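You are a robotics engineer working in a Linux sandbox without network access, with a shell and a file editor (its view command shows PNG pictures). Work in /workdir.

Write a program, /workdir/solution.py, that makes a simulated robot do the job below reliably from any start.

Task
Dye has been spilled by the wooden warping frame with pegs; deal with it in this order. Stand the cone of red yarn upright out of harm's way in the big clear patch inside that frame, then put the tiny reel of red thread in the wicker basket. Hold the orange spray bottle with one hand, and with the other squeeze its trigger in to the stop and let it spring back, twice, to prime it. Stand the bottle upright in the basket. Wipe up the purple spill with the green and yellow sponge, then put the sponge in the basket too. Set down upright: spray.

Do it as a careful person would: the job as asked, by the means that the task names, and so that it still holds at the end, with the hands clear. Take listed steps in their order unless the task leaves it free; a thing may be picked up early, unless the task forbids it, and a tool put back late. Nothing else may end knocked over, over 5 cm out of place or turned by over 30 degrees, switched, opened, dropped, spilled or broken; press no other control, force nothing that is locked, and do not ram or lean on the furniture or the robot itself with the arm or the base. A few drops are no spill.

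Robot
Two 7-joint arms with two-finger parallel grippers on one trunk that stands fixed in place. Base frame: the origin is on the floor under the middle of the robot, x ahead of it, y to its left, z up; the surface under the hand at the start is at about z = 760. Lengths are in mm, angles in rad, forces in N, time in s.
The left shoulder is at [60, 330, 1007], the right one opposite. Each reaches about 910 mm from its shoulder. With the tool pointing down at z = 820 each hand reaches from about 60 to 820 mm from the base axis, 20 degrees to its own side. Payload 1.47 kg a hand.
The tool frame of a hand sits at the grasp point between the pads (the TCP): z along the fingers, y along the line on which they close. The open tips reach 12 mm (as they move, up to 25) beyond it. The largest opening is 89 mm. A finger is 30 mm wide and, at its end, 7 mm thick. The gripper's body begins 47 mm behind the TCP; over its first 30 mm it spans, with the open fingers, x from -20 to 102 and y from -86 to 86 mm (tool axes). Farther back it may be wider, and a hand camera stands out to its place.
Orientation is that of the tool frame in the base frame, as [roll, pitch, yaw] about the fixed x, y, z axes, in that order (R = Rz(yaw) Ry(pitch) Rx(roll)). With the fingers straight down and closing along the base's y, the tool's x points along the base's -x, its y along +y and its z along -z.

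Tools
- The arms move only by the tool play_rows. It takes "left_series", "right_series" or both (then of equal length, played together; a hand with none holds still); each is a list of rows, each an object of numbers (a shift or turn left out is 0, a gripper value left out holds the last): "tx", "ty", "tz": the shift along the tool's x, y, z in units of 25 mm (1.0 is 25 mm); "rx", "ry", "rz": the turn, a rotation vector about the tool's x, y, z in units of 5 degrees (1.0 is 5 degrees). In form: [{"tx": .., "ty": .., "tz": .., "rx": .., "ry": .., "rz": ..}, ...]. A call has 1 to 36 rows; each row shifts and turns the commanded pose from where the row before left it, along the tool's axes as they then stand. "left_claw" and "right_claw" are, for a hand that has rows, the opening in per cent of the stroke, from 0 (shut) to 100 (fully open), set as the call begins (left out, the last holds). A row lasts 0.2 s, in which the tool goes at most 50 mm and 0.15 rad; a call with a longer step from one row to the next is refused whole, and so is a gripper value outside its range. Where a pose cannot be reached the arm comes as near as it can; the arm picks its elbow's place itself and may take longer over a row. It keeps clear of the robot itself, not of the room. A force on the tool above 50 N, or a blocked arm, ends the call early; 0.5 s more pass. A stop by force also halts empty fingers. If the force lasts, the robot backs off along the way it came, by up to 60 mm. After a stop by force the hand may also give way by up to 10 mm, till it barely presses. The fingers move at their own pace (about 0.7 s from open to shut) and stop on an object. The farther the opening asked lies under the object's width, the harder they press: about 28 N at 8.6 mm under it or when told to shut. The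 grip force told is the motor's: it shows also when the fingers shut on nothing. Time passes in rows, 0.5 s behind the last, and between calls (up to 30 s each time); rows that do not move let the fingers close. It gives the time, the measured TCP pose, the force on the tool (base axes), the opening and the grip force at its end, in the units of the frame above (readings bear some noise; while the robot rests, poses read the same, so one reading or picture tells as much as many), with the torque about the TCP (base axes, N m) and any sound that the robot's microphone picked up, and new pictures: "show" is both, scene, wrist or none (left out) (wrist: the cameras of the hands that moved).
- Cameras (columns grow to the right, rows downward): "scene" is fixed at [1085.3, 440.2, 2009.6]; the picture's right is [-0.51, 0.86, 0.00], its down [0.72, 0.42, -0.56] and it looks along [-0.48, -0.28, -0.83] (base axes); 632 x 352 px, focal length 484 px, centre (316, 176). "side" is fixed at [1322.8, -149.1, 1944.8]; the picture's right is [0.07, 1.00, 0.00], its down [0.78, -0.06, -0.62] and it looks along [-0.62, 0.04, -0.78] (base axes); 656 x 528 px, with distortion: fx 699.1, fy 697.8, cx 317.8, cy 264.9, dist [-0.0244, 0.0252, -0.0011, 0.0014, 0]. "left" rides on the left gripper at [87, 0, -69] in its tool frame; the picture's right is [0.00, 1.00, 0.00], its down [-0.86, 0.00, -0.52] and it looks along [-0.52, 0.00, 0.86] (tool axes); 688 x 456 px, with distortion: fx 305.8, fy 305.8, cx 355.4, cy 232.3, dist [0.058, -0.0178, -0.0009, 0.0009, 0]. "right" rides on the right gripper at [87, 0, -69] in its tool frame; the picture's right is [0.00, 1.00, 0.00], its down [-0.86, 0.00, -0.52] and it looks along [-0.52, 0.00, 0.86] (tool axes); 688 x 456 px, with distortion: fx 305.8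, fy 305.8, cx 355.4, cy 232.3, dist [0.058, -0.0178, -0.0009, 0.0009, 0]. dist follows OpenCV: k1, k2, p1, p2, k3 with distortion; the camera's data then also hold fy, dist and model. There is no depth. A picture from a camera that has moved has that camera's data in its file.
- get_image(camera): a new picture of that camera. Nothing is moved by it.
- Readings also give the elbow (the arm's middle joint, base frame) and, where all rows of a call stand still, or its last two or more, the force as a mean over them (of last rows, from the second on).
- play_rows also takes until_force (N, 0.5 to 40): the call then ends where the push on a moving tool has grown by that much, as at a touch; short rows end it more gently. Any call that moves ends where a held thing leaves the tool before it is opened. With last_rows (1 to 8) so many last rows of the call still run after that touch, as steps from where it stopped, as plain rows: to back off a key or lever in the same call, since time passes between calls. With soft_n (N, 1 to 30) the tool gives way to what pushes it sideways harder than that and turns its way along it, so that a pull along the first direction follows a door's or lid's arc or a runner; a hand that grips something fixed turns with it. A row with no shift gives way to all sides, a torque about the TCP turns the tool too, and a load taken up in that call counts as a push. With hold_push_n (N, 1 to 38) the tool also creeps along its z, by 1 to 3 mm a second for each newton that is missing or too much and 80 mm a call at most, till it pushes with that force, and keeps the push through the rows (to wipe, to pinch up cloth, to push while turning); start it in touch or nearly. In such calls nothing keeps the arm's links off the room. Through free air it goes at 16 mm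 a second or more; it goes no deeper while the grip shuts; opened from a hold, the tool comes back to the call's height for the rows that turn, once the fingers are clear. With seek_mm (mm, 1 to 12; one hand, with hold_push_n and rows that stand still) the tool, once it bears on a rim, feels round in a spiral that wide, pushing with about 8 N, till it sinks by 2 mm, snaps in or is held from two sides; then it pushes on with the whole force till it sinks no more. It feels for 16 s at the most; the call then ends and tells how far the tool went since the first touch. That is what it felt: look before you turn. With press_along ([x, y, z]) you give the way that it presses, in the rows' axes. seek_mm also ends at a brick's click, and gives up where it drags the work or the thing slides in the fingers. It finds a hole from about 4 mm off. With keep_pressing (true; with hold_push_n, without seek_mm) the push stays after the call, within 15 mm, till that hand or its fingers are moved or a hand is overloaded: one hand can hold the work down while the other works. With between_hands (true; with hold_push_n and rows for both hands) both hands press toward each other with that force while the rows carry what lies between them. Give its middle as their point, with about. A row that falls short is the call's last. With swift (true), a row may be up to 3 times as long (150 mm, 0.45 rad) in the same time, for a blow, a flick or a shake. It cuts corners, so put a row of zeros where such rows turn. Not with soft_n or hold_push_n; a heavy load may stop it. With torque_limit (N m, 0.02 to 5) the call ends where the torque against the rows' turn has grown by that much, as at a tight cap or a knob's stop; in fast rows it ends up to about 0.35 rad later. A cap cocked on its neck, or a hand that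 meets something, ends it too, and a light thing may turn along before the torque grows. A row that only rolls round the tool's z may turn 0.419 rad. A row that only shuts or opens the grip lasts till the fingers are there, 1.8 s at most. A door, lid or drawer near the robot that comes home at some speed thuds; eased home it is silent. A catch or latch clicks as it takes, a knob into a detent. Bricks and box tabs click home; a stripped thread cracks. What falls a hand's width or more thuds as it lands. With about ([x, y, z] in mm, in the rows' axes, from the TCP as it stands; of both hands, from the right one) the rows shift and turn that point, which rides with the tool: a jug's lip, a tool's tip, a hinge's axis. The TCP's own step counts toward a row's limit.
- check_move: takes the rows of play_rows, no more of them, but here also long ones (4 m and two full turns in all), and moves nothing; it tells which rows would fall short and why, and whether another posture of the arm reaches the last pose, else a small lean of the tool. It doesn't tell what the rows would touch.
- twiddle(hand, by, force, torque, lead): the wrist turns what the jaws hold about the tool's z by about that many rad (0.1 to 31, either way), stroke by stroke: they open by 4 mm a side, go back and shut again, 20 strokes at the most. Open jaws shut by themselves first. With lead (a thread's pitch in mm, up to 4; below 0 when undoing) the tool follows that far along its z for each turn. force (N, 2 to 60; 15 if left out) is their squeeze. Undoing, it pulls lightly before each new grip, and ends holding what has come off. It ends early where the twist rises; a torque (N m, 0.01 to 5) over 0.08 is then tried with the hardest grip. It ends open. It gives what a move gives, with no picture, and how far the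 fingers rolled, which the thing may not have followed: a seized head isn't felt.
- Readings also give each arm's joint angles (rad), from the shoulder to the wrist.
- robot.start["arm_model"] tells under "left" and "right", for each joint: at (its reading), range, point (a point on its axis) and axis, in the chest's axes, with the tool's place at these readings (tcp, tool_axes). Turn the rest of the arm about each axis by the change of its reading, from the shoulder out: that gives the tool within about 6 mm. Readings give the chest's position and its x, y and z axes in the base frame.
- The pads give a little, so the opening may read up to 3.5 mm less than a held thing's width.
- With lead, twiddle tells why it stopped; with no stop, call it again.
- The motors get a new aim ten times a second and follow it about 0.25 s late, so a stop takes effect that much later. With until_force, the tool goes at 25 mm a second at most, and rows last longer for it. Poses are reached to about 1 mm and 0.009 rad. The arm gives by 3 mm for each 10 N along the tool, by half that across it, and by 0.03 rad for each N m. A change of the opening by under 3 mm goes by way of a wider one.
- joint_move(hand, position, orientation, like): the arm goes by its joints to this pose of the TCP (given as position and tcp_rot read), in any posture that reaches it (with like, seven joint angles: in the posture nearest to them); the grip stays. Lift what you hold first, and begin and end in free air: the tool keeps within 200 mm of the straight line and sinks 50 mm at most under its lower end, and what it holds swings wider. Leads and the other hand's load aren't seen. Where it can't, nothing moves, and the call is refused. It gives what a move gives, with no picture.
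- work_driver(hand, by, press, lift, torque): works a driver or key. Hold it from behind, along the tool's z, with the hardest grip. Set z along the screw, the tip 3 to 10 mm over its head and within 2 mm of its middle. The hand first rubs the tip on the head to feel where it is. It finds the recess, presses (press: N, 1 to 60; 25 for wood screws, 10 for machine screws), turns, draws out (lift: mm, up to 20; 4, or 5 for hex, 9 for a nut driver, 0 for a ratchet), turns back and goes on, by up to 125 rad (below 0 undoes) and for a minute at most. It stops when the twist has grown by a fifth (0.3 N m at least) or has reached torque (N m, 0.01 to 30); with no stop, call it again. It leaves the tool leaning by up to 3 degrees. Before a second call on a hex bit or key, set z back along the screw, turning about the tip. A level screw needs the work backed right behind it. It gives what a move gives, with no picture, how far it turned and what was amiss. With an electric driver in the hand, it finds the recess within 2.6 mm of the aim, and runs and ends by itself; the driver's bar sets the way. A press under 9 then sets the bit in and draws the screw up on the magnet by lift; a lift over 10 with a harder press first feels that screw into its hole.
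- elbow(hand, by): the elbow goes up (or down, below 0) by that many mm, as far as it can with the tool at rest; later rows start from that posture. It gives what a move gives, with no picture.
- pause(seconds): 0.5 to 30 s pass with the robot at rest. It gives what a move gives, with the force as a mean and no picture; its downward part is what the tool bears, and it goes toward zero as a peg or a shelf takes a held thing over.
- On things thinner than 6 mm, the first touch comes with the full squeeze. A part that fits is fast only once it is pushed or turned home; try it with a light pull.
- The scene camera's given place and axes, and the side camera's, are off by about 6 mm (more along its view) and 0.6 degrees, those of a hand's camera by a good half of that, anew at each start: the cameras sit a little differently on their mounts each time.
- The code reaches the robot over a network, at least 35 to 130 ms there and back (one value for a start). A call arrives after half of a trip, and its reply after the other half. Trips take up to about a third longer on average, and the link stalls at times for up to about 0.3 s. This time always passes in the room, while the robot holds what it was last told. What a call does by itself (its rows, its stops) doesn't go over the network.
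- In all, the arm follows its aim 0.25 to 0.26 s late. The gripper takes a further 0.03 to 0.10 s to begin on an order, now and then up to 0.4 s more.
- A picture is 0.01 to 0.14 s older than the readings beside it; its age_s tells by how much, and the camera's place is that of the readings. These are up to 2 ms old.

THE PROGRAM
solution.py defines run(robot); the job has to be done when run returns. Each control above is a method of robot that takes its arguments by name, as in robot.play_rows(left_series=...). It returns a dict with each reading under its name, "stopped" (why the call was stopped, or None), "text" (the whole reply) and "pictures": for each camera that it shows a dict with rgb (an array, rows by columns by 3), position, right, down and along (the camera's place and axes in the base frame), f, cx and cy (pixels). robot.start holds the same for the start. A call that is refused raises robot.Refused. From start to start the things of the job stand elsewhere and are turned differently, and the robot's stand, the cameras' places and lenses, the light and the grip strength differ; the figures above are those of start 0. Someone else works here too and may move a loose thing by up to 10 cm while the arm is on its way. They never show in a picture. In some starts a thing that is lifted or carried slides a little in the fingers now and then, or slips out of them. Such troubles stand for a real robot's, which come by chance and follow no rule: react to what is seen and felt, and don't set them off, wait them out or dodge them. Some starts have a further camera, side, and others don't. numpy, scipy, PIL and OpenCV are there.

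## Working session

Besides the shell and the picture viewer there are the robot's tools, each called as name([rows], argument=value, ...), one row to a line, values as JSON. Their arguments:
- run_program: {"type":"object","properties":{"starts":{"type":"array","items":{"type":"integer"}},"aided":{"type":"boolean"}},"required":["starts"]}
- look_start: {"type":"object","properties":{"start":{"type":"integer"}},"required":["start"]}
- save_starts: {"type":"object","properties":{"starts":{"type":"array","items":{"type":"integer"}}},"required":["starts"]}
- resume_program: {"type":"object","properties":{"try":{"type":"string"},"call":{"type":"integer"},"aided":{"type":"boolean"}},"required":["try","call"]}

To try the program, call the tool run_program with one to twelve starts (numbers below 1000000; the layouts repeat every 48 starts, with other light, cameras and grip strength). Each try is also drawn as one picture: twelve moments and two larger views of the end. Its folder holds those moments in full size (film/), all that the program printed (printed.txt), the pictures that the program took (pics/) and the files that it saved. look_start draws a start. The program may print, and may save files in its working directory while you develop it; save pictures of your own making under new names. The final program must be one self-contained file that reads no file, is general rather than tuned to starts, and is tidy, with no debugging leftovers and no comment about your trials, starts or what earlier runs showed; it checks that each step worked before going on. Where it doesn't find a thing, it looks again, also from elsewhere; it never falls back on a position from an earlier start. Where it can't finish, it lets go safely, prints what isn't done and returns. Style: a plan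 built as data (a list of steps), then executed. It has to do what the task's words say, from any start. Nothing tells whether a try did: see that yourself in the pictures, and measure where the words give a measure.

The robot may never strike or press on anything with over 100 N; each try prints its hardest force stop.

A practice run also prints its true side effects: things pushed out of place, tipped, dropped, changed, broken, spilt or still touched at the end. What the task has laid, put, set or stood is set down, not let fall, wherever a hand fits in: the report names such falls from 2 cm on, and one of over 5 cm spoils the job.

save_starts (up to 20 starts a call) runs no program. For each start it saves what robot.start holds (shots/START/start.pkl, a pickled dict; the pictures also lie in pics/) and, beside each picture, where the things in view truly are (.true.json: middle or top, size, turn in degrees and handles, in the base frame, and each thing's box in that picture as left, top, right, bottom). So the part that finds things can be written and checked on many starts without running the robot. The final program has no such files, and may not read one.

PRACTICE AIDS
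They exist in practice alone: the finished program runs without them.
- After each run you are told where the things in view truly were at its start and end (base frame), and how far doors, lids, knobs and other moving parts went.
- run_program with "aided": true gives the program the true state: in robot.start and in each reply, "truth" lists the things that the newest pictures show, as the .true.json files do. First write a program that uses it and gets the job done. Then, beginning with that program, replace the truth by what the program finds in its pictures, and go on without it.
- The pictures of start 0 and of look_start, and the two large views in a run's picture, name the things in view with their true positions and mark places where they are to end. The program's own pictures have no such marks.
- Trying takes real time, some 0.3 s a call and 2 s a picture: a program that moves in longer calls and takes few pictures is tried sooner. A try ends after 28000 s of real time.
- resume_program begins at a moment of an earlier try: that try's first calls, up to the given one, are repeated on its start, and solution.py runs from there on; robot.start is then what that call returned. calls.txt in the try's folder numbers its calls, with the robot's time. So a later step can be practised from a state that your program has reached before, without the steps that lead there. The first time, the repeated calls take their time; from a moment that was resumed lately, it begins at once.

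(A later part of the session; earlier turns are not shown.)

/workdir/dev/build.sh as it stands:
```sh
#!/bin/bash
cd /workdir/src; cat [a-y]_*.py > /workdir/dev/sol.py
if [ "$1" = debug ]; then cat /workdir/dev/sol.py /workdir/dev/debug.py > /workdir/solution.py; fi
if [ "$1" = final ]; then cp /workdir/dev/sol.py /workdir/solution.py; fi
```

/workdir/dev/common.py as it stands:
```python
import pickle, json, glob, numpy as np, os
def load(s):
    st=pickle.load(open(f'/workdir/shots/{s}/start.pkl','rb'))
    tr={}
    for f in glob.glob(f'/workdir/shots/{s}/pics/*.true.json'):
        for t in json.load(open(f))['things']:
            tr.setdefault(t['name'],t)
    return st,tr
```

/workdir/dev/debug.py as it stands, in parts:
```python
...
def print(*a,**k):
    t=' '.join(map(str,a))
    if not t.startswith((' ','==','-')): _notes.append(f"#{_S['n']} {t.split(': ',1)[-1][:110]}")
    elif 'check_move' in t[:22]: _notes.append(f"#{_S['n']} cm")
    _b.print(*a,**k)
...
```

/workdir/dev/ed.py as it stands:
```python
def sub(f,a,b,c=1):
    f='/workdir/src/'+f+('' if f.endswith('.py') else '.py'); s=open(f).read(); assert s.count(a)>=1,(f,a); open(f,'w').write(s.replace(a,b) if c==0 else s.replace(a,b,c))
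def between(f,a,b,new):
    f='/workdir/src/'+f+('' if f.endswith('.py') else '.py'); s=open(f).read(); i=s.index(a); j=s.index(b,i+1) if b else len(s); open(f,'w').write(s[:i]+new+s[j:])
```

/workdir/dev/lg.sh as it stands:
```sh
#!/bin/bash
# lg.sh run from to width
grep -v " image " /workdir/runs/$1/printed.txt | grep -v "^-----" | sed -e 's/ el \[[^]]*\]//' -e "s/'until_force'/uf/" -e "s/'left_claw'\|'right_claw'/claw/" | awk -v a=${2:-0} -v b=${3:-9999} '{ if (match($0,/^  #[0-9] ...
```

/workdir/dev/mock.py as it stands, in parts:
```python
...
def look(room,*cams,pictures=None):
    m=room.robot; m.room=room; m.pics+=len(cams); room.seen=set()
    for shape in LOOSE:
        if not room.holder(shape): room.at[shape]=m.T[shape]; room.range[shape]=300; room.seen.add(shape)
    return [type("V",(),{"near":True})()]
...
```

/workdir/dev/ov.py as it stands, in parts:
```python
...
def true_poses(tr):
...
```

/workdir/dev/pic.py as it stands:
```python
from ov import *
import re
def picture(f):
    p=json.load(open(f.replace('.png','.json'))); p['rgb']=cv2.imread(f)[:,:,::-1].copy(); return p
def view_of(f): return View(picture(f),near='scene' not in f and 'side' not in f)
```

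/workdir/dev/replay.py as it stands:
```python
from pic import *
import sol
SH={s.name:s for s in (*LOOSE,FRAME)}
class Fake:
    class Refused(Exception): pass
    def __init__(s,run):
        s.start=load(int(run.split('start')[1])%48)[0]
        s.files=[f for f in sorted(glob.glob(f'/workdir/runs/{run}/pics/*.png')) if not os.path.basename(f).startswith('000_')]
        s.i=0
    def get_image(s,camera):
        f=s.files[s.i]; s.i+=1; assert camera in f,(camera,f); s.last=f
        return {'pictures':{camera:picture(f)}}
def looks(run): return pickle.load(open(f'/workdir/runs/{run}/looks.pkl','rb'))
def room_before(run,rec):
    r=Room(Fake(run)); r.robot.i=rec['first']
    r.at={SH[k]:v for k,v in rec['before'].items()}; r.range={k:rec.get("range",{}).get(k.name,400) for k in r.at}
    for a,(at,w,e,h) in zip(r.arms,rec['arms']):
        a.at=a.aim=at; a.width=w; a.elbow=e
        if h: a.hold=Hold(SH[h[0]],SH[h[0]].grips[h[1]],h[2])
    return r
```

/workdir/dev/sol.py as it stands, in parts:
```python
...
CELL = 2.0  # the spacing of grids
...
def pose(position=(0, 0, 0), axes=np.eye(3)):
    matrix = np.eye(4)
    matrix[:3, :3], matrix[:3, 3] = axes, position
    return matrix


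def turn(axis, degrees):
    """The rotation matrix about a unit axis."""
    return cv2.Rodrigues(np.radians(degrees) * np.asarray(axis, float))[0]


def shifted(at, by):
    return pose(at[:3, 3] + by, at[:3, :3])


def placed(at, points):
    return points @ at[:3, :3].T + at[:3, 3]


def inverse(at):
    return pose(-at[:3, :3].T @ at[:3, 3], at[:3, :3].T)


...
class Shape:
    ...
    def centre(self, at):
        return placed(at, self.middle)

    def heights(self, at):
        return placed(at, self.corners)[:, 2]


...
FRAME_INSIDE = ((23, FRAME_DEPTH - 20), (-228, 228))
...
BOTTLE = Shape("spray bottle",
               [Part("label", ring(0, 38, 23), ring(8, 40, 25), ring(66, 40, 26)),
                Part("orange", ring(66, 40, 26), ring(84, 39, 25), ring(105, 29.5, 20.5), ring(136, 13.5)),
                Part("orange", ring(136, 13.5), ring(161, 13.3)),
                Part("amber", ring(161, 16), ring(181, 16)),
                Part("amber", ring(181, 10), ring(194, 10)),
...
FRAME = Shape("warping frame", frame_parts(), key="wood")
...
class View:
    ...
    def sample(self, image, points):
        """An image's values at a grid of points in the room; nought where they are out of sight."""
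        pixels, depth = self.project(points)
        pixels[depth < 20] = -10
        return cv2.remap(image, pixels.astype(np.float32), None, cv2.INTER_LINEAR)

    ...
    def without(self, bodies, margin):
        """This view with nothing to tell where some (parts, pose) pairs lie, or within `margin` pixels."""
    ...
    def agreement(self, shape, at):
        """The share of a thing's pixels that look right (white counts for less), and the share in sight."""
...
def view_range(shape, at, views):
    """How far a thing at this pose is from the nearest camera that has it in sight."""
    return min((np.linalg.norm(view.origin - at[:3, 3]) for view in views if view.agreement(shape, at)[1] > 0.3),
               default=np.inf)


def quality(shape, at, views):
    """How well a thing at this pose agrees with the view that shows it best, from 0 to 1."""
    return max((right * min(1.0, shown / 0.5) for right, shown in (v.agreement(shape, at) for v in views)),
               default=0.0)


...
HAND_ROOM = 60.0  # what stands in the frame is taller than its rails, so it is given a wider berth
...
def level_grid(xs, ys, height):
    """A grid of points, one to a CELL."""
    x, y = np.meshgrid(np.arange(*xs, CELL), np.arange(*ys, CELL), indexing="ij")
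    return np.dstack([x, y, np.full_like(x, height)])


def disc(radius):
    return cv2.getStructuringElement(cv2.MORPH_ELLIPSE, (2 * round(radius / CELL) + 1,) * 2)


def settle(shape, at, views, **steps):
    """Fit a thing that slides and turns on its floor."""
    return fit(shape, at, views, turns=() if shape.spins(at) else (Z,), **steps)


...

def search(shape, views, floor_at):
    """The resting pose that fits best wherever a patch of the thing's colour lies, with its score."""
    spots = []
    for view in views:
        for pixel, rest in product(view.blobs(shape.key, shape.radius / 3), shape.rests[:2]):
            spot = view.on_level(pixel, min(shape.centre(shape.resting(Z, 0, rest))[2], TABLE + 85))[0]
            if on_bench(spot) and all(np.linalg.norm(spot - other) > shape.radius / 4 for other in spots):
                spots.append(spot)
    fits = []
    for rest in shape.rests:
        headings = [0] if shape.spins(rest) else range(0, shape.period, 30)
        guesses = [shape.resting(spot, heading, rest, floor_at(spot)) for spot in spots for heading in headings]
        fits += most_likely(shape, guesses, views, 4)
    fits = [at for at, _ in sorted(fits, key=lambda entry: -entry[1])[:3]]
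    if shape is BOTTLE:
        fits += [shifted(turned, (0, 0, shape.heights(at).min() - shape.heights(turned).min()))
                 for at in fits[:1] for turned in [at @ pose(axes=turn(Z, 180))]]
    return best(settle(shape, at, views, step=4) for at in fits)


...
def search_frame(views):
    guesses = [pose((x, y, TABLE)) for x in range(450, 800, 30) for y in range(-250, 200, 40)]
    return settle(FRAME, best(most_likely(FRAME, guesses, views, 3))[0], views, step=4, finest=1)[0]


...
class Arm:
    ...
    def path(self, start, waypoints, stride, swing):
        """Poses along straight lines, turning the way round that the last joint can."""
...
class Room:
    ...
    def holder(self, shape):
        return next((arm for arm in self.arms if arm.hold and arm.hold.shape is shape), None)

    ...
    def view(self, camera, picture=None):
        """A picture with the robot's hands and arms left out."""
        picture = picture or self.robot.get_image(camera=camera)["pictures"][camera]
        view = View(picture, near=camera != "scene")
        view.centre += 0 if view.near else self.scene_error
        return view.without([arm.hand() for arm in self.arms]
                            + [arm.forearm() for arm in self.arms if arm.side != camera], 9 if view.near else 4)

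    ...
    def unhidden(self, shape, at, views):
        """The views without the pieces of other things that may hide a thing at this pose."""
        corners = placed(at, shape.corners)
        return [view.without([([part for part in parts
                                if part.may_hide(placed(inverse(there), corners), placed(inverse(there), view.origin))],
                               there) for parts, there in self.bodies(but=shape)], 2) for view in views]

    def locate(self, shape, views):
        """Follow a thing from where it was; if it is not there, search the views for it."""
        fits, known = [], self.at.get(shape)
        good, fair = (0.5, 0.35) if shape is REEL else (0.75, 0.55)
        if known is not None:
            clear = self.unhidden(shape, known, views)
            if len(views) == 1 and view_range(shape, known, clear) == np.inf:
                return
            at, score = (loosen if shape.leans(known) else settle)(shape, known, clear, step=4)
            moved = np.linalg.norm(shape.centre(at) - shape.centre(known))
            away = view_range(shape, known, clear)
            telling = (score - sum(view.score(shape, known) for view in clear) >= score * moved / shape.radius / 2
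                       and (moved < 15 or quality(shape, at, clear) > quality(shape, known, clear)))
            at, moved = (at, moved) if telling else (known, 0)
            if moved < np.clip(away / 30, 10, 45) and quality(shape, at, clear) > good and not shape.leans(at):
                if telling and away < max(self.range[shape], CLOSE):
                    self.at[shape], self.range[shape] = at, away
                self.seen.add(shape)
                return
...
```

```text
-----------------------------------------------------------------------------------------------------------------------------------------------------------------------------------------------------------------------------------------------------------------------------------------------------------------------------------------------------------------------------------------------------------------------------------------------------------------------------------------------------------------------------------------------------------------------------------------------------------------------------------------------------------------------------------------------------------------------------------------------------------------------------------------------------------------------------------------------------------------------------------------------------------------------------------------------------------------------------------------------------------------------------------------------------------------------------------------------------------------------------------------------------------------------------------------------------------------------------------------------------------------------------------------------------------------------------------------------------------------------------------------------------------------------------------------------------------------------------------------------------------------------------------------------------------------------------------------------------------------------------------------------------------------------------------------------------------------------------------------------------------------------------------------------------------------------------------------------------------------------------------------------------------------------------------------------------------------------------------------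-------------------------------------------------------------------------------------------------------------------------------------------------------------------------------------------------------------------------------------------------------------------------------------------------------------------------------------------------------------------------------------------------------------------------------------------------------------------------
#29 the cone of red yarn slipped out of the fingers | #101 the spray bottle touched something on its way | #232 The job is done.

start 52: the program ran to its end; ended at 398 s after 184 calls; force stops 0; side effects: none; picture: runs/024_start52/film.png
truly, at the start (base frame, mm): small yarn cone middle [439.0, 61.0, 847.0], turned -135.0 degrees; space inside the warping board top [750.0, 120.0, 760.0], turned -90.0 degrees; thread spool middle [291.0, -218.0, 781.0], turned -164.0 degrees; wicker basket middle [391.0, 274.0, 805.0], turned -143.0 degrees; stain remover spray middle [455.0, -392.0, 872.0], turned 30.0 degrees; stain remover spray trigger middle [428.0, -408.0, 940.0], turned to -0.0 degrees (shut 0.0, open 20.0); basket top [391.0, 274.0, 768.0], turned -143.0 degrees; sponge middle [303.0, -66.0, 776.0]; taut yarn hank middle [626.0, 0.0, 813.0], turned -90.0 degrees
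truly, at the end (base frame, mm): small yarn cone middle [743.0, 88.0, 847.0], turned -75.0 degrees; space inside the warping board top [750.0, 120.0, 760.0], turned -90.0 degrees; thread spool middle [383.0, 216.0, 789.0], turned 172.0 degrees; wicker basket middle [391.0, 274.0, 805.0], turned -143.0 degrees; stain remover spray middle [345.0, 288.0, 880.0], turned -98.0 degrees; stain remover spray trigger middle [349.0, 318.0, 948.0], turned to -0.0 degrees (shut 0.0, open 20.0); basket top [391.0, 274.0, 768.0], turned -143.0 degrees; sponge middle [419.0, 273.0, 786.0]
truly, parts that move: stain remover spray trigger turns from 0 (shut) to 20 (open) degrees: -0 at the start, -0 to 20 on the way, -0 at the end
--------------------------------------------------------------------------------------------------------------------------------------------------------------------------------------------------------------------------------------------------------------------------------------------------------------------------------------------------------------------------------------------------------------------------------------------------------------------------------------------------------------------------------------------------------------------------------------------------------------------------------------------------------------------------------------------------------------------------------------------------------------------------------------------------------------------------------------------------------------------------------------------------------------------------------------------------------------------------------------------------------------------------------------------------------------------------------------------------------------------------------------------------------------------------------------------------------------------------------------------------------------------------------------------------------------------------------------------------------------------------------------------------------------------------------------------------------------------------------------------------------------------------------------------------------------------------------------------------------------------------------------------------------------------------------------------------------------------------------------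---------------------------------------------------------------------------------------------------------------------------------------------------------------------------------------------------------------------------------------------------------------------------------------------------------------------------------------------------------------------------------------------------------------------------------------------------------------------------------------------------------------------------------------------------------------------------------------------------------------------------------------------------------------------------------------------------------------------------------------------------------------------------------------------------------------------------------------
#184 The job is done.

start 53: the program ran to its end; ended at 365 s after 198 calls; force stops 0; side effects: none; picture: runs/024_start53/film.png
truly, at the start (base frame, mm): small yarn cone middle [464.0, 99.0, 847.0], turned 164.0 degrees; space inside the warping board top [700.0, 120.0, 760.0], turned -90.0 degrees; thread spool middle [446.0, -178.0, 781.0], turned -61.0 degrees; wicker basket middle [350.0, 308.0, 805.0], turned 165.0 degrees; stain remover spray middle [259.0, -203.0, 782.0], turned -38.0 degrees; stain remover spray trigger middle [194.0, -238.0, 775.0], turned to -0.0 degrees (shut 0.0, open 20.0); basket top [350.0, 308.0, 768.0], turned 165.0 degrees; sponge middle [288.0, 58.0, 776.0]; taut yarn hank middle [576.0, 0.0, 813.0], turned -90.0 degrees; yarn end middle [712.0, 132.0, 769.0]; yarn snippet middle [688.0, 105.0, 761.0]; yarn end middle [706.0, 107.0, 770.0]
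truly, at the end (base frame, mm): small yarn cone middle [691.0, 113.0, 847.0], turned -180.0 degrees; space inside the warping board top [700.0, 120.0, 760.0], turned -90.0 degrees; thread spool middle [378.0, 260.0, 789.0], turned -62.0 degrees; wicker basket middle [350.0, 308.0, 805.0], turned 165.0 degrees; stain remover spray middle [313.0, 273.0, 880.0], turned 120.0 degrees; stain remover spray trigger middle [328.0, 247.0, 948.0], turned to -0.0 degrees (shut 0.0, open 20.0); basket top [350.0, 308.0, 768.0], turned 165.0 degrees; sponge middle [374.0, 320.0, 784.0]; yarn scale tare button middle [544.0, 755.0, 781.0], slid to -0.0 (shut 0.0, open 2.0)
truly, parts that move: stain remover spray trigger turns from 0 (shut) to 20 (open) degrees: -0 at the start, -0 to 20 on the way, -0 at the end; yarn scale tare button slides from 0 (shut) to 2 (open) mm: -0 at the start, -0 to -0 on the way, -0 at the end
-----------------------------------------------------------------------------------------------------------------------------------------------------------------------------------------------------------------------------------------------------------------------------------------------------------------------------------------------------------------------------------------------------------------------------------------------------------------------------------------------------------------------------------------------------------------------------------------------------------------------------------------------------------------------------------------------------------------------------------------------------------------------------------------------------------------------------------------------------------------------------------------------------------------------------------------------------------------------------------------------------------------------------------------------------------------------------------------------------------------------------------------------------------------------------------------------------------------------------------------------------------------------------------------------------------------------------------------------------------------------------------------------------------------------------------------------------------------------------------------------------------------------------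------------------------------------------------------------------------------------------------------------------------------------------------------------------------------------------------------------------------------------------------------------------------------------------------------------------------------------------------------------------------------------------------------------------------------------------------------------------------------------------------------------------------------------------------------------------------------------------------------------------------------------------------------------------------------------------------------------------------------------------------------------------------------------------------------------------------------------------------------------------------------------------------------------------------------------------------------
#67 cm | #68 cm | #69 cm | #70 cm | #71 cm | #72 cm | #73 cm | #74 cm | #87 cm | #88 cm | #198 The job is done.

start 54: the program ran to its end; ended at 370 s after 183 calls; force stops 0; side effects: none; picture: runs/024_start54/film.png
truly, at the start (base frame, mm): small yarn cone middle [475.0, -52.0, 847.0], turned 2.0 degrees; space inside the warping board top [750.0, 20.0, 760.0], turned -90.0 degrees; thread spool middle [280.0, -282.0, 781.0], turned -74.0 degrees; wicker basket middle [388.0, 165.0, 805.0], turned 175.0 degrees; stain remover spray middle [425.0, -367.0, 872.0], turned 81.0 degrees; stain remover spray trigger middle [420.0, -398.0, 940.0], turned to -0.0 degrees (shut 0.0, open 20.0); basket top [388.0, 165.0, 768.0], turned 175.0 degrees; sponge middle [328.0, -86.0, 776.0]; taut yarn hank middle [626.0, -100.0, 813.0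], turned -90.0 degrees
truly, at the end (base frame, mm): small yarn cone middle [796.0, 17.0, 847.0], turned 17.0 degrees; space inside the warping board top [750.0, 20.0, 760.0], turned -90.0 degrees; thread spool middle [433.0, 114.0, 789.0], turned 29.0 degrees; wicker basket middle [388.0, 160.0, 805.0], turned 176.0 degrees; stain remover spray middle [364.0, 118.0, 880.0], turned 130.0 degrees; stain remover spray trigger middle [384.0, 95.0, 948.0], turned to -0.0 degrees (shut 0.0, open 20.0); basket top [388.0, 160.0, 768.0], turned 176.0 degrees; sponge middle [410.0, 178.0, 784.0]
truly, parts that move: stain remover spray trigger turns from 0 (shut) to 20 (open) degrees: -0 at the start, -0 to 20 on the way, -0 at the end; yarn scale tare button slides from 0 (shut) to 2 (open) mm: -0 at the start, -0 to -0 on the way, -0 at the end
---------------------------------------------------------------------------------------------------------------------------------------------------------------------------------------------------------------------------------------------------------------------------------------------------------------------------------------------------------------------------------------------------------------------------------------------------------------------------------------------------------------------------------------------------------------------------------------------------------------------------------------------------------------------------------------------------------------------------------------------------------------------------------------------------------------------------------------------------------------------------------------------------------------------------------------------------------------------------------------------------------------------------------------------------------------------------------------------------------------------------------------------------------------------------------------------------------------------------------------------------------------------------------------------------------------------------------------------------------------------------------------------------------------------------------------------------------------------------------------------------------------------------------------------------------------------------------------------------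--------------------------------------------------------------------------------------------------------------------------------------------------------------------------------------------------------------------------------------------------------------------------------------------------------------------------------------------------------------------------------------------------------------------------------------------------------------------------------------------------------------------------------------------------------------------------------------------------------------------------------------------------------------------------------------------------------------------------------------------------------------------------------------------------------------------------------------------------------------------------------------------------------------------------------------------------------
#37 cm | #38 cm | #183 The job is done.

start 55: the program ran to its end; ended at 379 s after 195 calls; force stops 0; side effects: none; picture: runs/024_start55/film.png
truly, at the start (base frame, mm): small yarn cone middle [535.0, 69.0, 847.0], turned -79.0 degrees; space inside the warping board top [800.0, 70.0, 760.0], turned -90.0 degrees; thread spool middle [377.0, 99.0, 781.0], turned -113.0 degrees; wicker basket middle [460.0, 230.0, 805.0], turned -90.0 degrees; stain remover spray middle [507.0, -261.0, 872.0], turned 158.0 degrees; stain remover spray trigger middle [535.0, -273.0, 940.0], turned to -0.0 degrees (shut 0.0, open 20.0); basket top [460.0, 230.0, 768.0], turned -90.0 degrees; sponge middle [368.0, -55.0, 776.0]
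truly, at the end (base frame, mm): small yarn cone middle [793.0, 56.0, 848.0], turned -65.0 degrees; space inside the warping board top [800.0, 70.0, 760.0], turned -90.0 degrees; thread spool middle [433.0, 185.0, 789.0], turned 32.0 degrees; wicker basket middle [459.0, 231.0, 805.0], turned -90.0 degrees; stain remover spray middle [427.0, 274.0, 880.0], turned -133.0 degrees; stain remover spray trigger middle [448.0, 297.0, 948.0], turned to -0.0 degrees (shut 0.0, open 20.0); basket top [459.0, 231.0, 768.0], turned -90.0 degrees; sponge middle [479.0, 221.0, 784.0]
truly, parts that move: stain remover spray trigger turns from 0 (shut) to 20 (open) degrees: -0 at the start, -0 to 20 on the way, -0 at the end
-----------------------------------------------------------------------------------------------------------------------------------------------------------------------------------------------------------------------------------------------------------------------------------------------------------------------------------------------------------------------------------------------------------------------------------------------------------------------------------------------------------------------------------------------------------------------------------------------------------------------------------------------------------------------------------------------------------------------------------------------------------------------------------------------------------------------------------------------------------------------------------------------------------------------------------------------------------------------------------------------------------------------------------------------------------------------------------------------------------------------------------------------------------------------------------------------------------------------------------------------------------------------------------------------------------------------------------------------------------------------------------------------------------------------------------------------------------------------------------------------------------------------------------------------------------------------------------------------------------------------------------------------------------------------------------------------------------------------------------------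------------------------------------------------------------------------------------------------------------------------------------------------------------------------------------------------------------------------------------------------------------------------------------------------------------------------------------------------------------------------------------------------------------------------------------------------------------------------------------------------------------------------------------------------------------------------------------------------------------------------------------------------------------------------------------------------------------------------------------------------------------------------------------------------------------------------------------
#195 The job is done.

start 56: the program ran to its end; ended at 479 s after 235 calls; force stops 0; side effects: none; picture: runs/024_start56/film.png
truly, at the start (base frame, mm): small yarn cone middle [550.0, 30.0, 847.0], turned -90.0 degrees; space inside the warping board top [800.0, 70.0, 760.0], turned -90.0 degrees; thread spool middle [336.0, -339.0, 781.0], turned 124.0 degrees; wicker basket middle [422.0, 212.0, 805.0], turned -66.0 degrees; stain remover spray middle [412.0, -218.0, 872.0], turned -145.0 degrees; stain remover spray trigger middle [437.0, -201.0, 940.0], turned to -0.0 degrees (shut 0.0, open 20.0); basket top [422.0, 212.0, 768.0], turned -66.0 degrees; sponge middle [400.0, -41.0, 776.0]; taut yarn hank middle [676.0, -50.0, 813.0], turned -90.0 degrees
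truly, at the end (base frame, mm): small yarn cone middle [791.0, 44.0, 847.0], turned -75.0 degrees; space inside the warping board top [800.0, 70.0, 760.0], turned -90.0 degrees; thread spool middle [445.0, 261.0, 789.0], turned 77.0 degrees; wicker basket middle [422.0, 212.0, 805.0], turned -66.0 degrees; stain remover spray middle [372.0, 223.0, 880.0], turned 69.0 degrees; stain remover spray trigger middle [361.0, 195.0, 948.0], turned to -0.0 degrees (shut 0.0, open 20.0); basket top [422.0, 212.0, 768.0], turned -66.0 degrees; sponge middle [445.0, 201.0, 784.0]
truly, parts that move: stain remover spray trigger turns from 0 (shut) to 20 (open) degrees: -0 at the start, -0 to 20 on the way, -0 at the end
-------------------------------------------------------------------------------------------------------------------------------------------------------------------------------------------------------------------------------------------------------------------------------------------------------------------------------------------------------------------------------------------------------------------------------------------------------------------------------------------------------------------------------------------------------------------------------------------------------------------------------------------------------------------------------------------------------------------------------------------------------------------------------------------------------------------------------------------------------------------------------------------------------------------------------------------------------------------------------------------------------------------------------------------------------------------------------------------------------------------------------------------------------------------------------------------------------------------------------------------------------------------------------------------------------------------------------------------------------------------------------------------------------------------------------------------------------------------------------------------------------------------------------------------------------------------------------------------------------------------------------------------------------------------------------------------------------------------------------------------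---------------------------------------------------------------------------------------------------------------------------------------------------------------------------------------------------------------------------------------------------------------------------------------------------------------------------------------------------------------------------------------------------------------------------------------------------------------------------------------------------------------------------------------------------------------------------------------------------------------------------------------------------------------------------------------------------------------------------------------------------------------------------------------
#81 the spray bottle slid in the fingers | #235 The job is done.

start 57: the program ran to its end; ended at 413 s after 206 calls; force stops 0; side effects: none; picture: runs/024_start57/film.png
truly, at the start (base frame, mm): small yarn cone middle [514.0, 45.0, 847.0], turned 36.0 degrees; space inside the warping board top [800.0, 70.0, 760.0], turned -90.0 degrees; thread spool middle [392.0, -236.0, 781.0], turned -146.0 degrees; wicker basket middle [431.0, 238.0, 805.0], turned -104.0 degrees; stain remover spray middle [373.0, -355.0, 872.0], turned 15.0 degrees; stain remover spray trigger middle [343.0, -363.0, 940.0], turned to -0.0 degrees (shut 0.0, open 20.0); basket top [431.0, 238.0, 768.0], turned -104.0 degrees; sponge middle [400.0, -92.0, 776.0]; taut yarn hank middle [676.0, -50.0, 813.0], turned -90.0 degrees
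truly, at the end (base frame, mm): small yarn cone middle [801.0, 43.0, 847.0], turned 51.0 degrees; space inside the warping board top [800.0, 70.0, 760.0], turned -90.0 degrees; thread spool middle [459.0, 188.0, 789.0], turned -144.0 degrees; wicker basket middle [429.0, 236.0, 805.0], turned -103.0 degrees; stain remover spray middle [380.0, 215.0, 880.0], turned -57.0 degrees; stain remover spray trigger middle [363.0, 241.0, 948.0], turned to -0.0 degrees (shut 0.0, open 20.0); basket top [429.0, 236.0, 768.0], turned -103.0 degrees; sponge middle [445.0, 253.0, 784.0]
truly, parts that move: stain remover spray trigger turns from 0 (shut) to 20 (open) degrees: -0 at the start, -0 to 20 on the way, -0 at the end
---------------------------------------------------------------------------------------------------------------------------------------------------------------------------------------------------------------------------------------------------------------------------------------------------------------------------------------------------------------------------------------------------------------------------------------------------------------------------------------------------------------------------------------------------------------------------------------------------------------------------------------------------------------------------------------------------------------------------------------------------------------------------------------------------------------------------------------------------------------------------------------------------------------------------------------------------------------------------------------------------------------------------------------------------------------------------------------------------------------------------------------------------------------------------------------------------------------------------------------------------------------------------------------------------------------------------------------------------------------------------------------------------------------------------------------------------------------------------------------------------------------------------------------------------------------------------------------------------------------------------------------------------------------------------------------------------------------------------------------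--------------------------------------------------------------------------------------------------------------------------------------------------------------------------------------------------------------------------------------------------------------------------------------------------------------------------------------------------------------------------------------------------------------------------------------------------------------------------------------------------------------------------------------------------------------------------------------------------------------------------------------------------------------------------------------------------------------------------------------------------------------------------------------------------------------------------------------
#206 The job is done.
```

```bash
cd /workdir/dev; grep -n "def view\|Room\.\|sol\.[a-z_]* *=" mock.py | cut -c1-200; grep -h "done cpu" ../runs/024_start54/printed.txt | head -1; ./lg.sh 024_start54 0 45 230 | grep -v "fingers\|come_to"; ./lg.sh 024_start26 104 126 200
```

```text
62:Room.look=look; Room.view=lambda *a:None; Room.unhidden=lambda *a:[]
65:    sol.search_frame=lambda v:m.T[FRAME]; sol.settle=lambda sh,at,*a,**k:(at,1); sol.fit=sol.settle; sol.quality=lambda *a:1
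66:    sol.clear_patch=lambda f,v:(placed(f,np.array([124,92,0.])),100); sol.spill_in=lambda r,v:m.dye
   done cpu 8s dye 5080 patch [792, 14, 760]
== find the things,the frame and the spill
 look ('scene','left','right') 3.7s: cone[475,-48,847] e[0,4,0]; bottle[424,-370,872] e[-1,-3,0] a-1; basket[384,165,804] e[-4,0,0] a-1; sponge[325,-83,776] e[-3,3,0] a-1; reel[280,-279,782] e[0,3,0] 
 #1 t=12 l 36r at [351,510,1101] tilt 0 w 88.9 g 0 F [0.0,-0.2,-0.7] [move <travel] 
 #2 t=12 l 1r at [351,510,1100] tilt 0 w 88.9 g 0 F [0.2,0.4,0.3] [move <travel] 
 #3 t=20 r 36r at [351,-510,1099] tilt 0 w 88.6 g 0 F [-0.4,0.6,-0.4] [move <travel] 
 #4 t=21 r 1r at [350,-510,1099] tilt 0 w 88.6 g 0 F [0.0,-0.3,0.3] [move <travel] 
 look ('scene','left','right') 0.4s: cone[475,-48,847] e[0,4,0]; bottle[424,-370,872] e[-1,-3,0] a-1; basket[384,165,804] e[-4,0,0] a-1; sponge[325,-83,776] e[-3,3,0] a-1; reel[280,-279,782] e[0,3,0] 
 #9 t=27 r 18r at [641,-84,1057] tilt 30 w 88.6 g 0 F [0.0,0.6,0.1] [move <travel] 
 look ('right',) 0.2s: cone[473,-53,847] e[-2,-1,0]; basket[384,165,804] e[-4,0,0] a-1 
 done cpu 8s dye 5080 patch [792,14,760]
== stand the cone of red yarn in the frame's clear patch
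 #12 t=34 r 18r at [349,-511,1101] tilt 0 w 88.6 g 0 F [-0.5,-0.3,0.4] [move <travel] 
 #15 t=40 l 21r at [470,-52,1029] tilt 40 w 88.9 g 0 F [-0.3,0.7,0.2] [move <travel] 
 look ('left',) 0.1s: cone[473,-57,847] e[-2,-5,0]; bottle[424,-370,872] e[-1,-3,0] a-1; sponge[325,-83,776] e[-3,3,0] a-1; reel[280,-279,782] e[0,3,0] 
 #18 t=44 l 16r {uf: 6.0} at [470,-53,954] tilt 40 w 88.9 g 0 F [0.5,-0.2,-1.0] [move <feel] 
 look ('left',) 0.2s: cone[473,-57,847] e[-2,-5,0]; reel[278,-290,782] e[-2,-8,0] 
 #20 t=47 l 10r {uf: 6.0} at [468,-54,909] tilt 40 w 88.9 g 0 F [0.1,-0.4,-0.1] [move <feel] 
 look ('left',) 0.1s: cone[472,-56,847] e[-3,-4,0] 
 #23 t=50 l 3r at [468,-54,926] tilt 40 w 64.3 g 28 F [1.0,0.2,-1.7] [move <take_for] 
 #25 t=76 l 28r {uf: 4.0} at [787,17,924] tilt 40 w 64.3 g 28 F [0.0,-0.3,-1.2] [move <travel] 
 look ('left',) 0.1s: cone*[790,15,862] e[-1,-1,0] 
 #28 t=78 l 4r {uf: 4.0} at [790,15,924] tilt 40 w 64.3 g 28 F [0.7,-0.3,-2.2] [move <travel] 
 #29 t=80 l 18r {uf: 3.0} at [791,14,910] tilt 40 w 64.3 g 28 F [-0.4,-0.3,-0.2] [move <lower] TOUCH10
 #31 t=84 l 8r at [792,13,1030] tilt 40 w 88.9 g 0 F [0.8,-0.4,0.6] [move <back_off] 
 look ('left',) 0.1s: cone[794,13,847] e[-2,-4,0] 
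 done cpu 1s dye 5080 patch [792,14,760]
== put the reel of red thread in the basket
 #33 t=89 l 20r at [345,509,1100] tilt 0 w 88.9 g 0 F [0.0,0.0,-0.2] [move <travel] 
 look ('scene','left','right') 0.4s: cone[765,41,795] sl94 e[-31,24,-52]; bottle[424,-370,872] e[-1,-3,0] a-1; basket[384,165,804] e[-4,0,0] a-1; sponge[325,-83,776] e[-3,3,0] a-1; reel[278,-290,782] e[-2,-8,0] 
 #37 check_move right hand would fall short: row 8 (row 8: joint 2,4 at its end (1 is at the shoulder); short by 75.0 mm and 0.0 rad; another posture of the arm reaches the last pose)
 #38 check_move right hand would fall short: row 7,8 (row 7: joint 2,4 at its end (1 is at the shoulder); short by 24.0 mm and 0.0 rad; no clear posture reaches the last pose from here; it does with the tool turned by [0.227,0.052
 #41 t=96 r 19r at [282,-289,1030] tilt 20 w 60.1 g 0 F [-0.4,0.4,-1.1] [move <travel] 
 look ('right',) 0.1s: reel[284,-281,782] e[4,1,0] 
 #44 t=105 r 36r {uf: 6.0} at [287,-280,850] tilt 20 w 60.1 g 0 F [-0.2,-0.5,-0.9] [move <feel] 
 look ('right',) 0.0s: reel[282,-283,782] e[2,-1,0] 
 #105 t=209 l 1r {uf: 6.0} at [371,20,974] tilt 10 w 70.0 g 0 F [0.4,-0.5,-0.9] [move <feel] 
 #106 t=211 l 2r {claw: 0.0} at [371,20,974] tilt 10 w 24.0 g 24 F [-0.2,1.0,-0.3] [fingers <take] 
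 #107 t=212 l 3r at [370,21,991] tilt 10 w 24.0 g 24 F [0.1,-0.2,-5.2] [move <take_for] 
 #108 t=217 l 14r {uf: 4.0} at [399,-49,991] tilt 10 w 24.0 g 24 F [0.9,-0.3,-4.7] [move <travel] 
 #109 t=218 r 2r {claw: 100.0} at [351,-512,1101] tilt 0 w 88.7 g 0 F [-0.3,0.0,0.0] [fingers <prime] 
 #110 t=223 r 20r at [414,-140,930] tilt 90 w 88.7 g 0 F [0.6,-0.5,0.9] [move <prime] 
 refit d[1,0,2] a0
 #112 t=224 r 3r at [415,-108,935] tilt 90 w 88.7 g 0 F [-0.4,0.0,-0.2] [move <prime] 
 #113 t=227 r 13r {uf: 6.0} at [416,-56,934] tilt 90 w 88.7 g 0 F [0.1,0.4,0.1] [move <feel] TOUCH13
 #114 t=228 r 2r {claw: 100.0} at [416,-56,934] tilt 90 w 88.7 g 0 F [-0.1,0.4,0.4] [fingers <prime] 
 #115 t=230 r 7r at [413,-138,934] tilt 90 w 88.7 g 0 F [-0.2,-0.6,0.3] [move <prime] 
 refit d[0,0,-1] a0
 #117 t=233 r 8r at [411,-217,1105] tilt 90 w 88.7 g 0 F [0.2,0.1,-0.2] [move <prime] 
 #118 t=236 r 15r at [352,-512,1096] tilt 0 w 88.7 g 0 F [0.2,0.2,-0.1] [move <travel] 
prime the spray bottle: the right hand touched something
 refit d[4,0,17] a7
 look ('scene','left','right') 0.3s: cone[692,104,847] e[-1,4,-1]; bottle*[415,-45,906] sl7 e[25,-1,17]; basket[310,277,804] e[-3,1,0] a-1; sponge[257,11,776] e[4,2,0] a2; reel[351,323,790] e[5,1,0] H
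 #123 t=243 l 14r {uf: 4.0} at [366,51,976] tilt 17 w 24.0 g 24 F [0.4,0.4,-2.9] [move <travel] TOUCH14
prime the spray bottle: the spray bottle touched something on its way
 #124 t=244 l 14r {uf: 3.0} at [366,51,976] tilt 17 w 24.0 g 24 F [0.5,0.6,-4.8] [move <let_down] TOUCH2
 #125 t=246 l 2r {claw: 78.7} at [366,50,976] tilt 17 w 69.8 g 0 F [0.6,0.7,0.0] [fingers <let_go] 
 #126 t=247 l 4r at [366,49,1030] tilt 17 w 69.8 g 0 F [0.3,0.1,0.2] [move <back_off] 
```

```bash
cd /workdir/dev; ./lg.sh 024_start49 54 66 220; echo; ./lg.sh 024_start51 25 50 200
```

```text
 #55 t=126 l 4r at [461,264,906] tilt 20 w 27.2 g 28 F [0.7,-0.7,-0.1] [move <travel] 
 #56 t=128 l 16r {uf: 4.0} at [461,264,882] tilt 20 w 0.0 g 22 F [0.9,0.6,-0.6] [move <lower] STOP stopped in row 7 (left hand): the held thing left the tool; the commanded pose is now the measured one heard: thud
 #57 t=130 l 2r {claw: 0.0} at [461,264,882] tilt 20 w 0.0 g 22 F [0.2,0.5,0.2] [fingers <check_grip] 
put the reel of red thread in the basket: the reel of red thread slipped out of the fingers
 #58 t=131 l 2r {claw: 61.8} at [461,264,882] tilt 20 w 55.4 g 0 F [0.4,-0.5,-0.8] [fingers <recover] 
 #59 t=134 l 10r at [461,264,1031] tilt 20 w 55.4 g 0 F [-0.5,-0.3,-0.2] [move <back_off] 
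 #61 t=137 l 11r at [403,313,1020] tilt 15 w 55.4 g 0 F [0.6,0.2,-0.1] [move <travel] 
 look ('left',) 0.3s: basket[433,313,804] e[-3,7,0] a-1; sponge[449,135,776] e[5,5,0] a1; reel[441,293,768] sl90 e[-4,7,-14] Tsl90 
 #63 t=141 l 15r at [349,510,1100] tilt 0 w 55.4 g 0 F [-0.1,0.8,-0.4] [move <travel] 
 look ('scene','left','right') 0.8s: cone[788,100,847] e[-1,7,0]; bottle[399,-429,872] e[2,-3,0] a0; basket[433,313,804] e[-3,7,0] a-1; sponge[449,135,776] e[5,5,0] a1; reel[441,275,768] sl90 e[-4,-11,-14] Tsl90 
 done cpu 4s dye 5476 patch [789,99,760]
== prime the spray bottle

 #25 t=49 l 2r {claw: 0.0} at [552,42,908] tilt 40 w 64.4 g 28 F [-0.7,0.1,0.1] [fingers <take] 
 #26 t=50 l 3r at [551,42,926] tilt 40 w 64.4 g 28 F [-0.8,0.7,-2.1] [move <take_for] 
 #28 t=54 l 25r {uf: 4.0} at [580,46,972] tilt 40 w 0.0 g 23 F [0.6,0.1,0.5] [move <travel] STOP stopped in row 5 (left hand): the held thing left the tool; the commanded pose is now the measured one 
 #29 t=55 l 2r {claw: 0.0} at [580,45,972] tilt 40 w 0.0 g 22 F [0.6,-0.6,0.0] [fingers <check_grip] 
stand the cone of red yarn in the frame's clear patch: the cone of red yarn slipped out of the fingers
 #30 t=57 l 2r {claw: 61.8} at [580,45,972] tilt 40 w 54.9 g 0 F [0.2,-0.5,0.2] [fingers <recover] 
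 #31 t=58 l 4r at [580,48,1032] tilt 40 w 54.9 g 0 F [0.6,-0.5,-0.1] [move <back_off] 
 #33 t=61 l 11r at [350,258,1020] tilt 15 w 54.9 g 0 F [0.1,0.3,-0.7] [move <travel] 
 look ('left',) 0.1s: basket[378,256,804] e[-5,2,0] a0; reel[388,96,782] e[-5,3,0] 
 #35 t=65 l 17r at [350,509,1099] tilt 0 w 54.9 g 0 F [0.0,0.8,-0.6] [move <travel] 
 look ('scene','left','right') 0.3s: cone[577,47,847] e[0,1,0]; bottle[474,-370,872] e[-2,-2,0] a1; basket[378,256,804] e[-5,2,0] a0; sponge[408,-171,776] e[-3,4,0] a1; reel[388,96,782] e[-5,3,0] 
 #40 t=67 l 2r {claw: 100.0} at [350,509,1099] tilt 0 w 88.8 g 0 F [0.3,0.2,-0.2] [fingers <take] 
 #41 t=71 l 19r at [575,47,1029] tilt 40 w 88.8 g 0 F [0.3,0.1,0.0] [move <travel] 
 look ('left',) 0.1s: cone[575,47,847] e[-2,1,0]; sponge[408,-171,776] e[-3,4,0] a1 
 #43 t=72 l 1r at [571,49,1028] tilt 40 w 88.8 g 0 F [-0.2,0.1,-0.6] [move <come_to] 
 #44 t=76 l 15r {uf: 6.0} at [569,50,955] tilt 40 w 88.8 g 0 F [0.1,-0.2,0.1] [move <feel] 
 look ('left',) 0.1s: cone[576,47,847] e[-1,1,0]; sponge[408,-171,776] e[-3,4,0] a1 
 #46 t=79 l 10r {uf: 6.0} at [575,48,910] tilt 40 w 88.8 g 0 F [-0.1,-0.6,0.0] [move <feel] 
 look ('left',) 0.1s: cone[576,47,847] e[-1,1,0] 
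 #48 t=81 l 2r {claw: 0.0} at [574,48,910] tilt 40 w 64.1 g 27 F [-0.6,-0.5,-0.1] [fingers <take] 
 #49 t=82 l 3r at [574,48,926] tilt 40 w 64.1 g 28 F [-0.3,-0.1,-1.8] [move <take_for] 
```

```bash
cd /workdir/dev; cat q14.py; ./lg.sh 024_start26 96 104 260;  grep -n "look (" ../runs/024_start26/printed.txt | grep "bottle\*" | head -5 | cut -c1-250; ls ../runs/024_start26/pics | grep png | sed -n '30,44p' | tr '\n' ' '
```

```text
# side sightings of the held bottle: run, look n before, picture files
from replay import *
import sys
run=sys.argv[1]; rec=[r for r in looks(run) if r['n']==int(sys.argv[2])][0]
room=room_before(run,rec); holder=[a for a in room.arms if a.hold][0]; arm=room.other(holder)
holder.hold=min(holds_of(BOTTLE),key=lambda h:angle(h.tool,holder.hold.tool))
f=f'/workdir/runs/{run}/pics/{sys.argv[3]}.png'; p=picture(f)
cam=np.array([p['right'],p['down'],p['along']]); rel=np.array([[0,1,0],[-.857,0,-.515],[-.515,0,.857]])
R=Rotation.from_matrix(cam.T@rel).as_matrix(); arm.at=pose(np.array(p['position'])-R@CAMERA,R); arm.width=89
print(arm.at[:3,3],holder.load_at()[:3,3])
v=room.view(arm.side,p); at=holder.load_at(); fits=holder.load_fits([v])
print(v.score(BOTTLE,at),v.agreement(BOTTLE,at),[(round(s),round(angle(a,at)),(BOTTLE.centre(a)-BOTTLE.centre(at)).round().tolist(),np.round(v.agreement(BOTTLE,a),2).tolist()) for a,s in fits])
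m=(255*np.dstack([v.match('white'),v.match('amber'),v.match('orange')])*(0.3+0.7*v.open[...,None])).astype(np.uint8)
cv2.imwrite('r.png',np.hstack([a[:,150:550] for a in (straight(p),overlay(v,straight(p),[(BOTTLE,at)]),overlay(v,straight(p),[(BOTTLE,fits[-1][0])]),m)]))
 #97 t=196 l 2r {claw: 78.7} at [349,508,1100] tilt 0 w 70.0 g 0 F [-0.3,-0.7,0.0] [fingers <take] 
 #98 t=203 l 30r at [366,25,1045] tilt 10 w 70.0 g 0 F [0.4,0.7,-0.2] [move <travel] 
 look ('left',) 0.1s: cone[692,104,847] e[-1,4,-1]; bottle[375,29,872] e[11,14,0] a176; basket[310,277,804] e[-3,1,0] a-1; sponge[257,11,776] e[4,2,0] a2; reel[343,323,790] e[-3,1,0] 
 #100 t=204 l 1r at [370,20,1045] tilt 10 w 70.0 g 0 F [0.6,-1.2,0.1] [move <come_to] 
 #101 t=206 l 5r {uf: 6.0} at [371,19,1019] tilt 10 w 70.0 g 0 F [0.3,-0.1,0.4] [move <feel] 
 look ('left',) 0.2s: bottle[376,32,872] e[12,17,0] a180; basket[310,277,804] e[-3,1,0] a-1; sponge[257,11,776] e[4,2,0] a2; reel[351,323,790] e[5,1,0] 
 #103 t=208 l 10r {uf: 6.0} at [372,22,974] tilt 10 w 70.0 g 0 F [0.6,-0.2,-0.4] [move <feel] 
 look ('left',) 0.1s: bottle[374,30,872] e[10,15,0] a180; basket[310,277,804] e[-3,1,0] a-1; sponge[257,11,776] e[4,2,0] a2 
97:     look ('right',) 0.1s: bottle*[379, 38, 889] e[15, 25, 2] a180; sponge[247, 11, 776] e[-6, 2, 0] a0  
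147:     look ('scene', 'left', 'right') 0.3s: cone[692, 104, 847] e[-1, 4, -1]; bottle*[415, -45, 906] sl7 e[25, -1, 17]; basket[310, 277, 804] e[-3, 1, 0] a-1; sponge[257, 11, 776] e[4, 2, 0] a2; reel[351, 323, 790] e[5, 1, 0] HOLD CHANGED 
197:     look ('left',) 0.1s: bottle*[278, 320, 987] e[2, 2, 3] a0; basket[312, 280, 804] e[-1, 4, 0] a-1; sponge[258, 11, 776] e[5, 2, 0] a0; reel[344, 325, 790] e[-2, 3, 0]  
086_right.png 088_right.png 096_right.png 102_right.png 108_left.png 112_scene.png 113_left.png 114_right.png 118_left.png 122_left.png 124_left.png 132_right.png 138_right.png 141_scene.png 142_left.png 
```

```bash
cd /workdir/dev; cat > q18.py <<'EOF'
# score of the true bottle pose against its flipped twin, in all looks
from replay import *
import sys
for run in sorted(os.path.basename(d) for p in sys.argv[1:] for d in glob.glob(f'/workdir/runs/{p}') if os.path.exists(d+'/looks.pkl')):
    out=[]
    for rec in looks(run):
        room=room_before(run,rec); T=true_poses(rec['truth']).get(BOTTLE)
        if T is None or room.holder(BOTTLE) or 'stain remover spray' not in rec['fresh'] and not rec['start']: continue
        V=[room.view(c,picture(f'/workdir/runs/{run}/pics/000_{c}.png') if rec['start'] else None) for c in rec['cams']]
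        V=room.unhidden(BOTTLE,T,V)
        a,sa=settle(BOTTLE,T,V,step=4); b,sb=settle(BOTTLE,T@pose(axes=turn(Z,180)),V,step=4)
        if quality(BOTTLE,b,V)>.55 and sb>0.93*sa: out.append(f"#{rec['n']}:{sa:.0f}/{sb/sa:.2f}@{view_range(BOTTLE,a,V):.0f},{max(v.agreement(BOTTLE,a)[1] for v in V):.1f}")
    print(run[4:],*out)
EOF
python3 q18.py '024_*' | cut -c1-420
```

```text
start26 #0:2926/0.98@491,1.0 #183:4169/0.96@506,0.6
start47 #140:4372/1.02@468,0.4
start48
start49 #180:5198/1.00@464,0.3
start50 #15:6081/0.94@471,1.0 #96:6053/0.98@315,1.0 #139:3400/1.00@504,0.3
start51 #7:3314/0.93@495,1.0 #96:6582/0.94@310,1.0 #112:2597/0.96@1533,1.0
start52 #138:1956/1.00@542,0.3
start53 #19:3830/1.00@422,0.3 #82:30982/0.99@145,0.7 #84:66699/1.00@105,0.7 #152:7771/1.00@409,0.4 #196:7874/0.96@382,0.9
start54 #16:6024/0.97@482,0.6 #63:2445/0.94@1403,1.0 #70:858/1.12@342,1.0
start55 #19:6034/1.00@496,0.4 #55:4197/1.00@565,0.3
start56
start57
```

```bash
cd /workdir/dev; cat > /tmp/e1.py <<'EOF'
from ed import *
sub('e_find','''    if shape is BOTTLE:
        fits += [shifted(turned, (0, 0, shape.heights(at).min() - shape.heights(turned).min()))
                 for at in fits[:1] for turned in [at @ pose(axes=turn(Z, 180))]]
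''','''    if shape is BOTTLE:
        fits += map(turned_round, fits[:1])
''')
sub('e_find','''def search(shape, views, floor_at):''','''def turned_round(at):
    """The bottle facing the other way, which only its head tells apart."""
    turned = at @ pose(axes=turn(Z, 180))
    return shifted(turned, Z * (BOTTLE.heights(at).min() - BOTTLE.heights(turned).min()))


def search(shape, views, floor_at):''')
sub('g_room','''            moved = np.linalg.norm(shape.centre(at) - shape.centre(known))
''','''            if shape is BOTTLE and (twin := settle(shape, turned_round(known), clear))[1] > 1.06 * abs(score) + 200:
                known, (at, score), self.range[shape] = twin[0], twin, np.inf
            moved = np.linalg.norm(shape.centre(at) - shape.centre(known))
''')
EOF
PYTHONPATH=. python3 /tmp/e1.py; bash build.sh debug; sed -i 's/^Room.look=look; /Room.look=look; Room.align_scene=lambda *a:None; /' mock.py
python3 - <<'EOF'
import pickle
L=pickle.load(open('/workdir/runs/024_start54/looks.pkl','rb')); print([(r['n'],r['cams'][0][0]) for r in L][:12])
EOF
python3 q11.py 024_start54 cone 36; cp r.png r2.png
cat > q16.py <<'EOF'
from replay import *
import sys
def cp(frame, views, heights, thr, r=22):
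    grid = placed(frame, level_grid(*FRAME_INSIDE, 0))
    bare = np.zeros(grid.shape[:2], bool); each=[]
    for view in views:
        table = view.without([(FRAME.parts, frame)], 4).open * (view.value < thr) * (view.saturation < 0.3)
        b=np.any([view.sample(table, grid + h*Z) > 0.5 for h in heights],axis=0); bare|=b; each.append(np.dstack([b*120]*3))
    taken = cv2.morphologyEx((~bare).astype(np.uint8), cv2.MORPH_OPEN, disc(r))
    to_things = cv2.distanceTransform(1 - taken, cv2.DIST_L2, 5)
    to_rails = cv2.distanceTransform(np.pad(np.ones_like(taken), 1), cv2.DIST_L2, 5)[1:-1, 1:-1]
    room = np.minimum(to_rails * CELL, to_things * CELL - HAND_ROOM)
    stretches = cv2.connectedComponents((room > 0.9 * room.max()).astype(np.uint8))[1]
    im=np.dstack([taken*255,bare*120,(room > 0.9 * room.max())*255]).astype(np.uint8)
    return placed(inverse(frame),grid[stretches == stretches.flat[room.argmax()]].mean(0))[:2].round(), round(float(room.max())), np.hstack([a[::-1,::-1] for a in [im]+each]).astype(np.uint8)
def views_of(run):
    L=looks(run); views=[]
    for rec in L[:3]:
        room=room_before(run,rec)
        views+=room.look(*rec['cams'],pictures={c:picture(f'/workdir/runs/{run}/pics/000_{c}.png') for c in rec['cams']}) if rec['start'] else room.look(*rec['cams'])
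    return search_frame(views),views
if __name__=='__main__':
  ims=[]
  for run in sys.argv[1:]:
    F,views=views_of(run); R=cp(F,views,(0,50,100),.36); print(run,R[:2],[round(float(np.median(v.value)),2) for v in views]); ims.append(R[2])
  cv2.imwrite('r.png',cv2.resize(np.vstack(ims),None,fx=.7,fy=.7))
EOF
python3 q16.py 024_start54 024_start47
```

```text
[(0, 's'), (7, 's'), (10, 'r'), (16, 'l'), (19, 'l'), (21, 'l'), (26, 'l'), (32, 'l'), (36, 's'), (42, 'r'), (45, 'r'), (47, 'r')]
36 043_scene.png old 950 [0.63 1.  ] new 1211 [0.72 1.  ] true 915 [0.62 1.  ] 1254
36 /044_left.png old -5 [0.   0.02] new 0 [0. 0.] true -36 [0.   0.05] 841
36 045_right.png old 0 [0. 0.] new 0 [0. 0.] true 0 [0. 0.] 859
  seen True [-2. -4.  0.] [-24.  10.   0.]
024_start54 (array([162., 113.]), 117) [0.43, 0.28, 0.27, 0.42, 0.27, 0.26, 0.31]
024_start47 (array([114.,  83.]), 96) [0.54, 0.37, 0.31, 0.52, 0.36, 0.3, 0.4]
```

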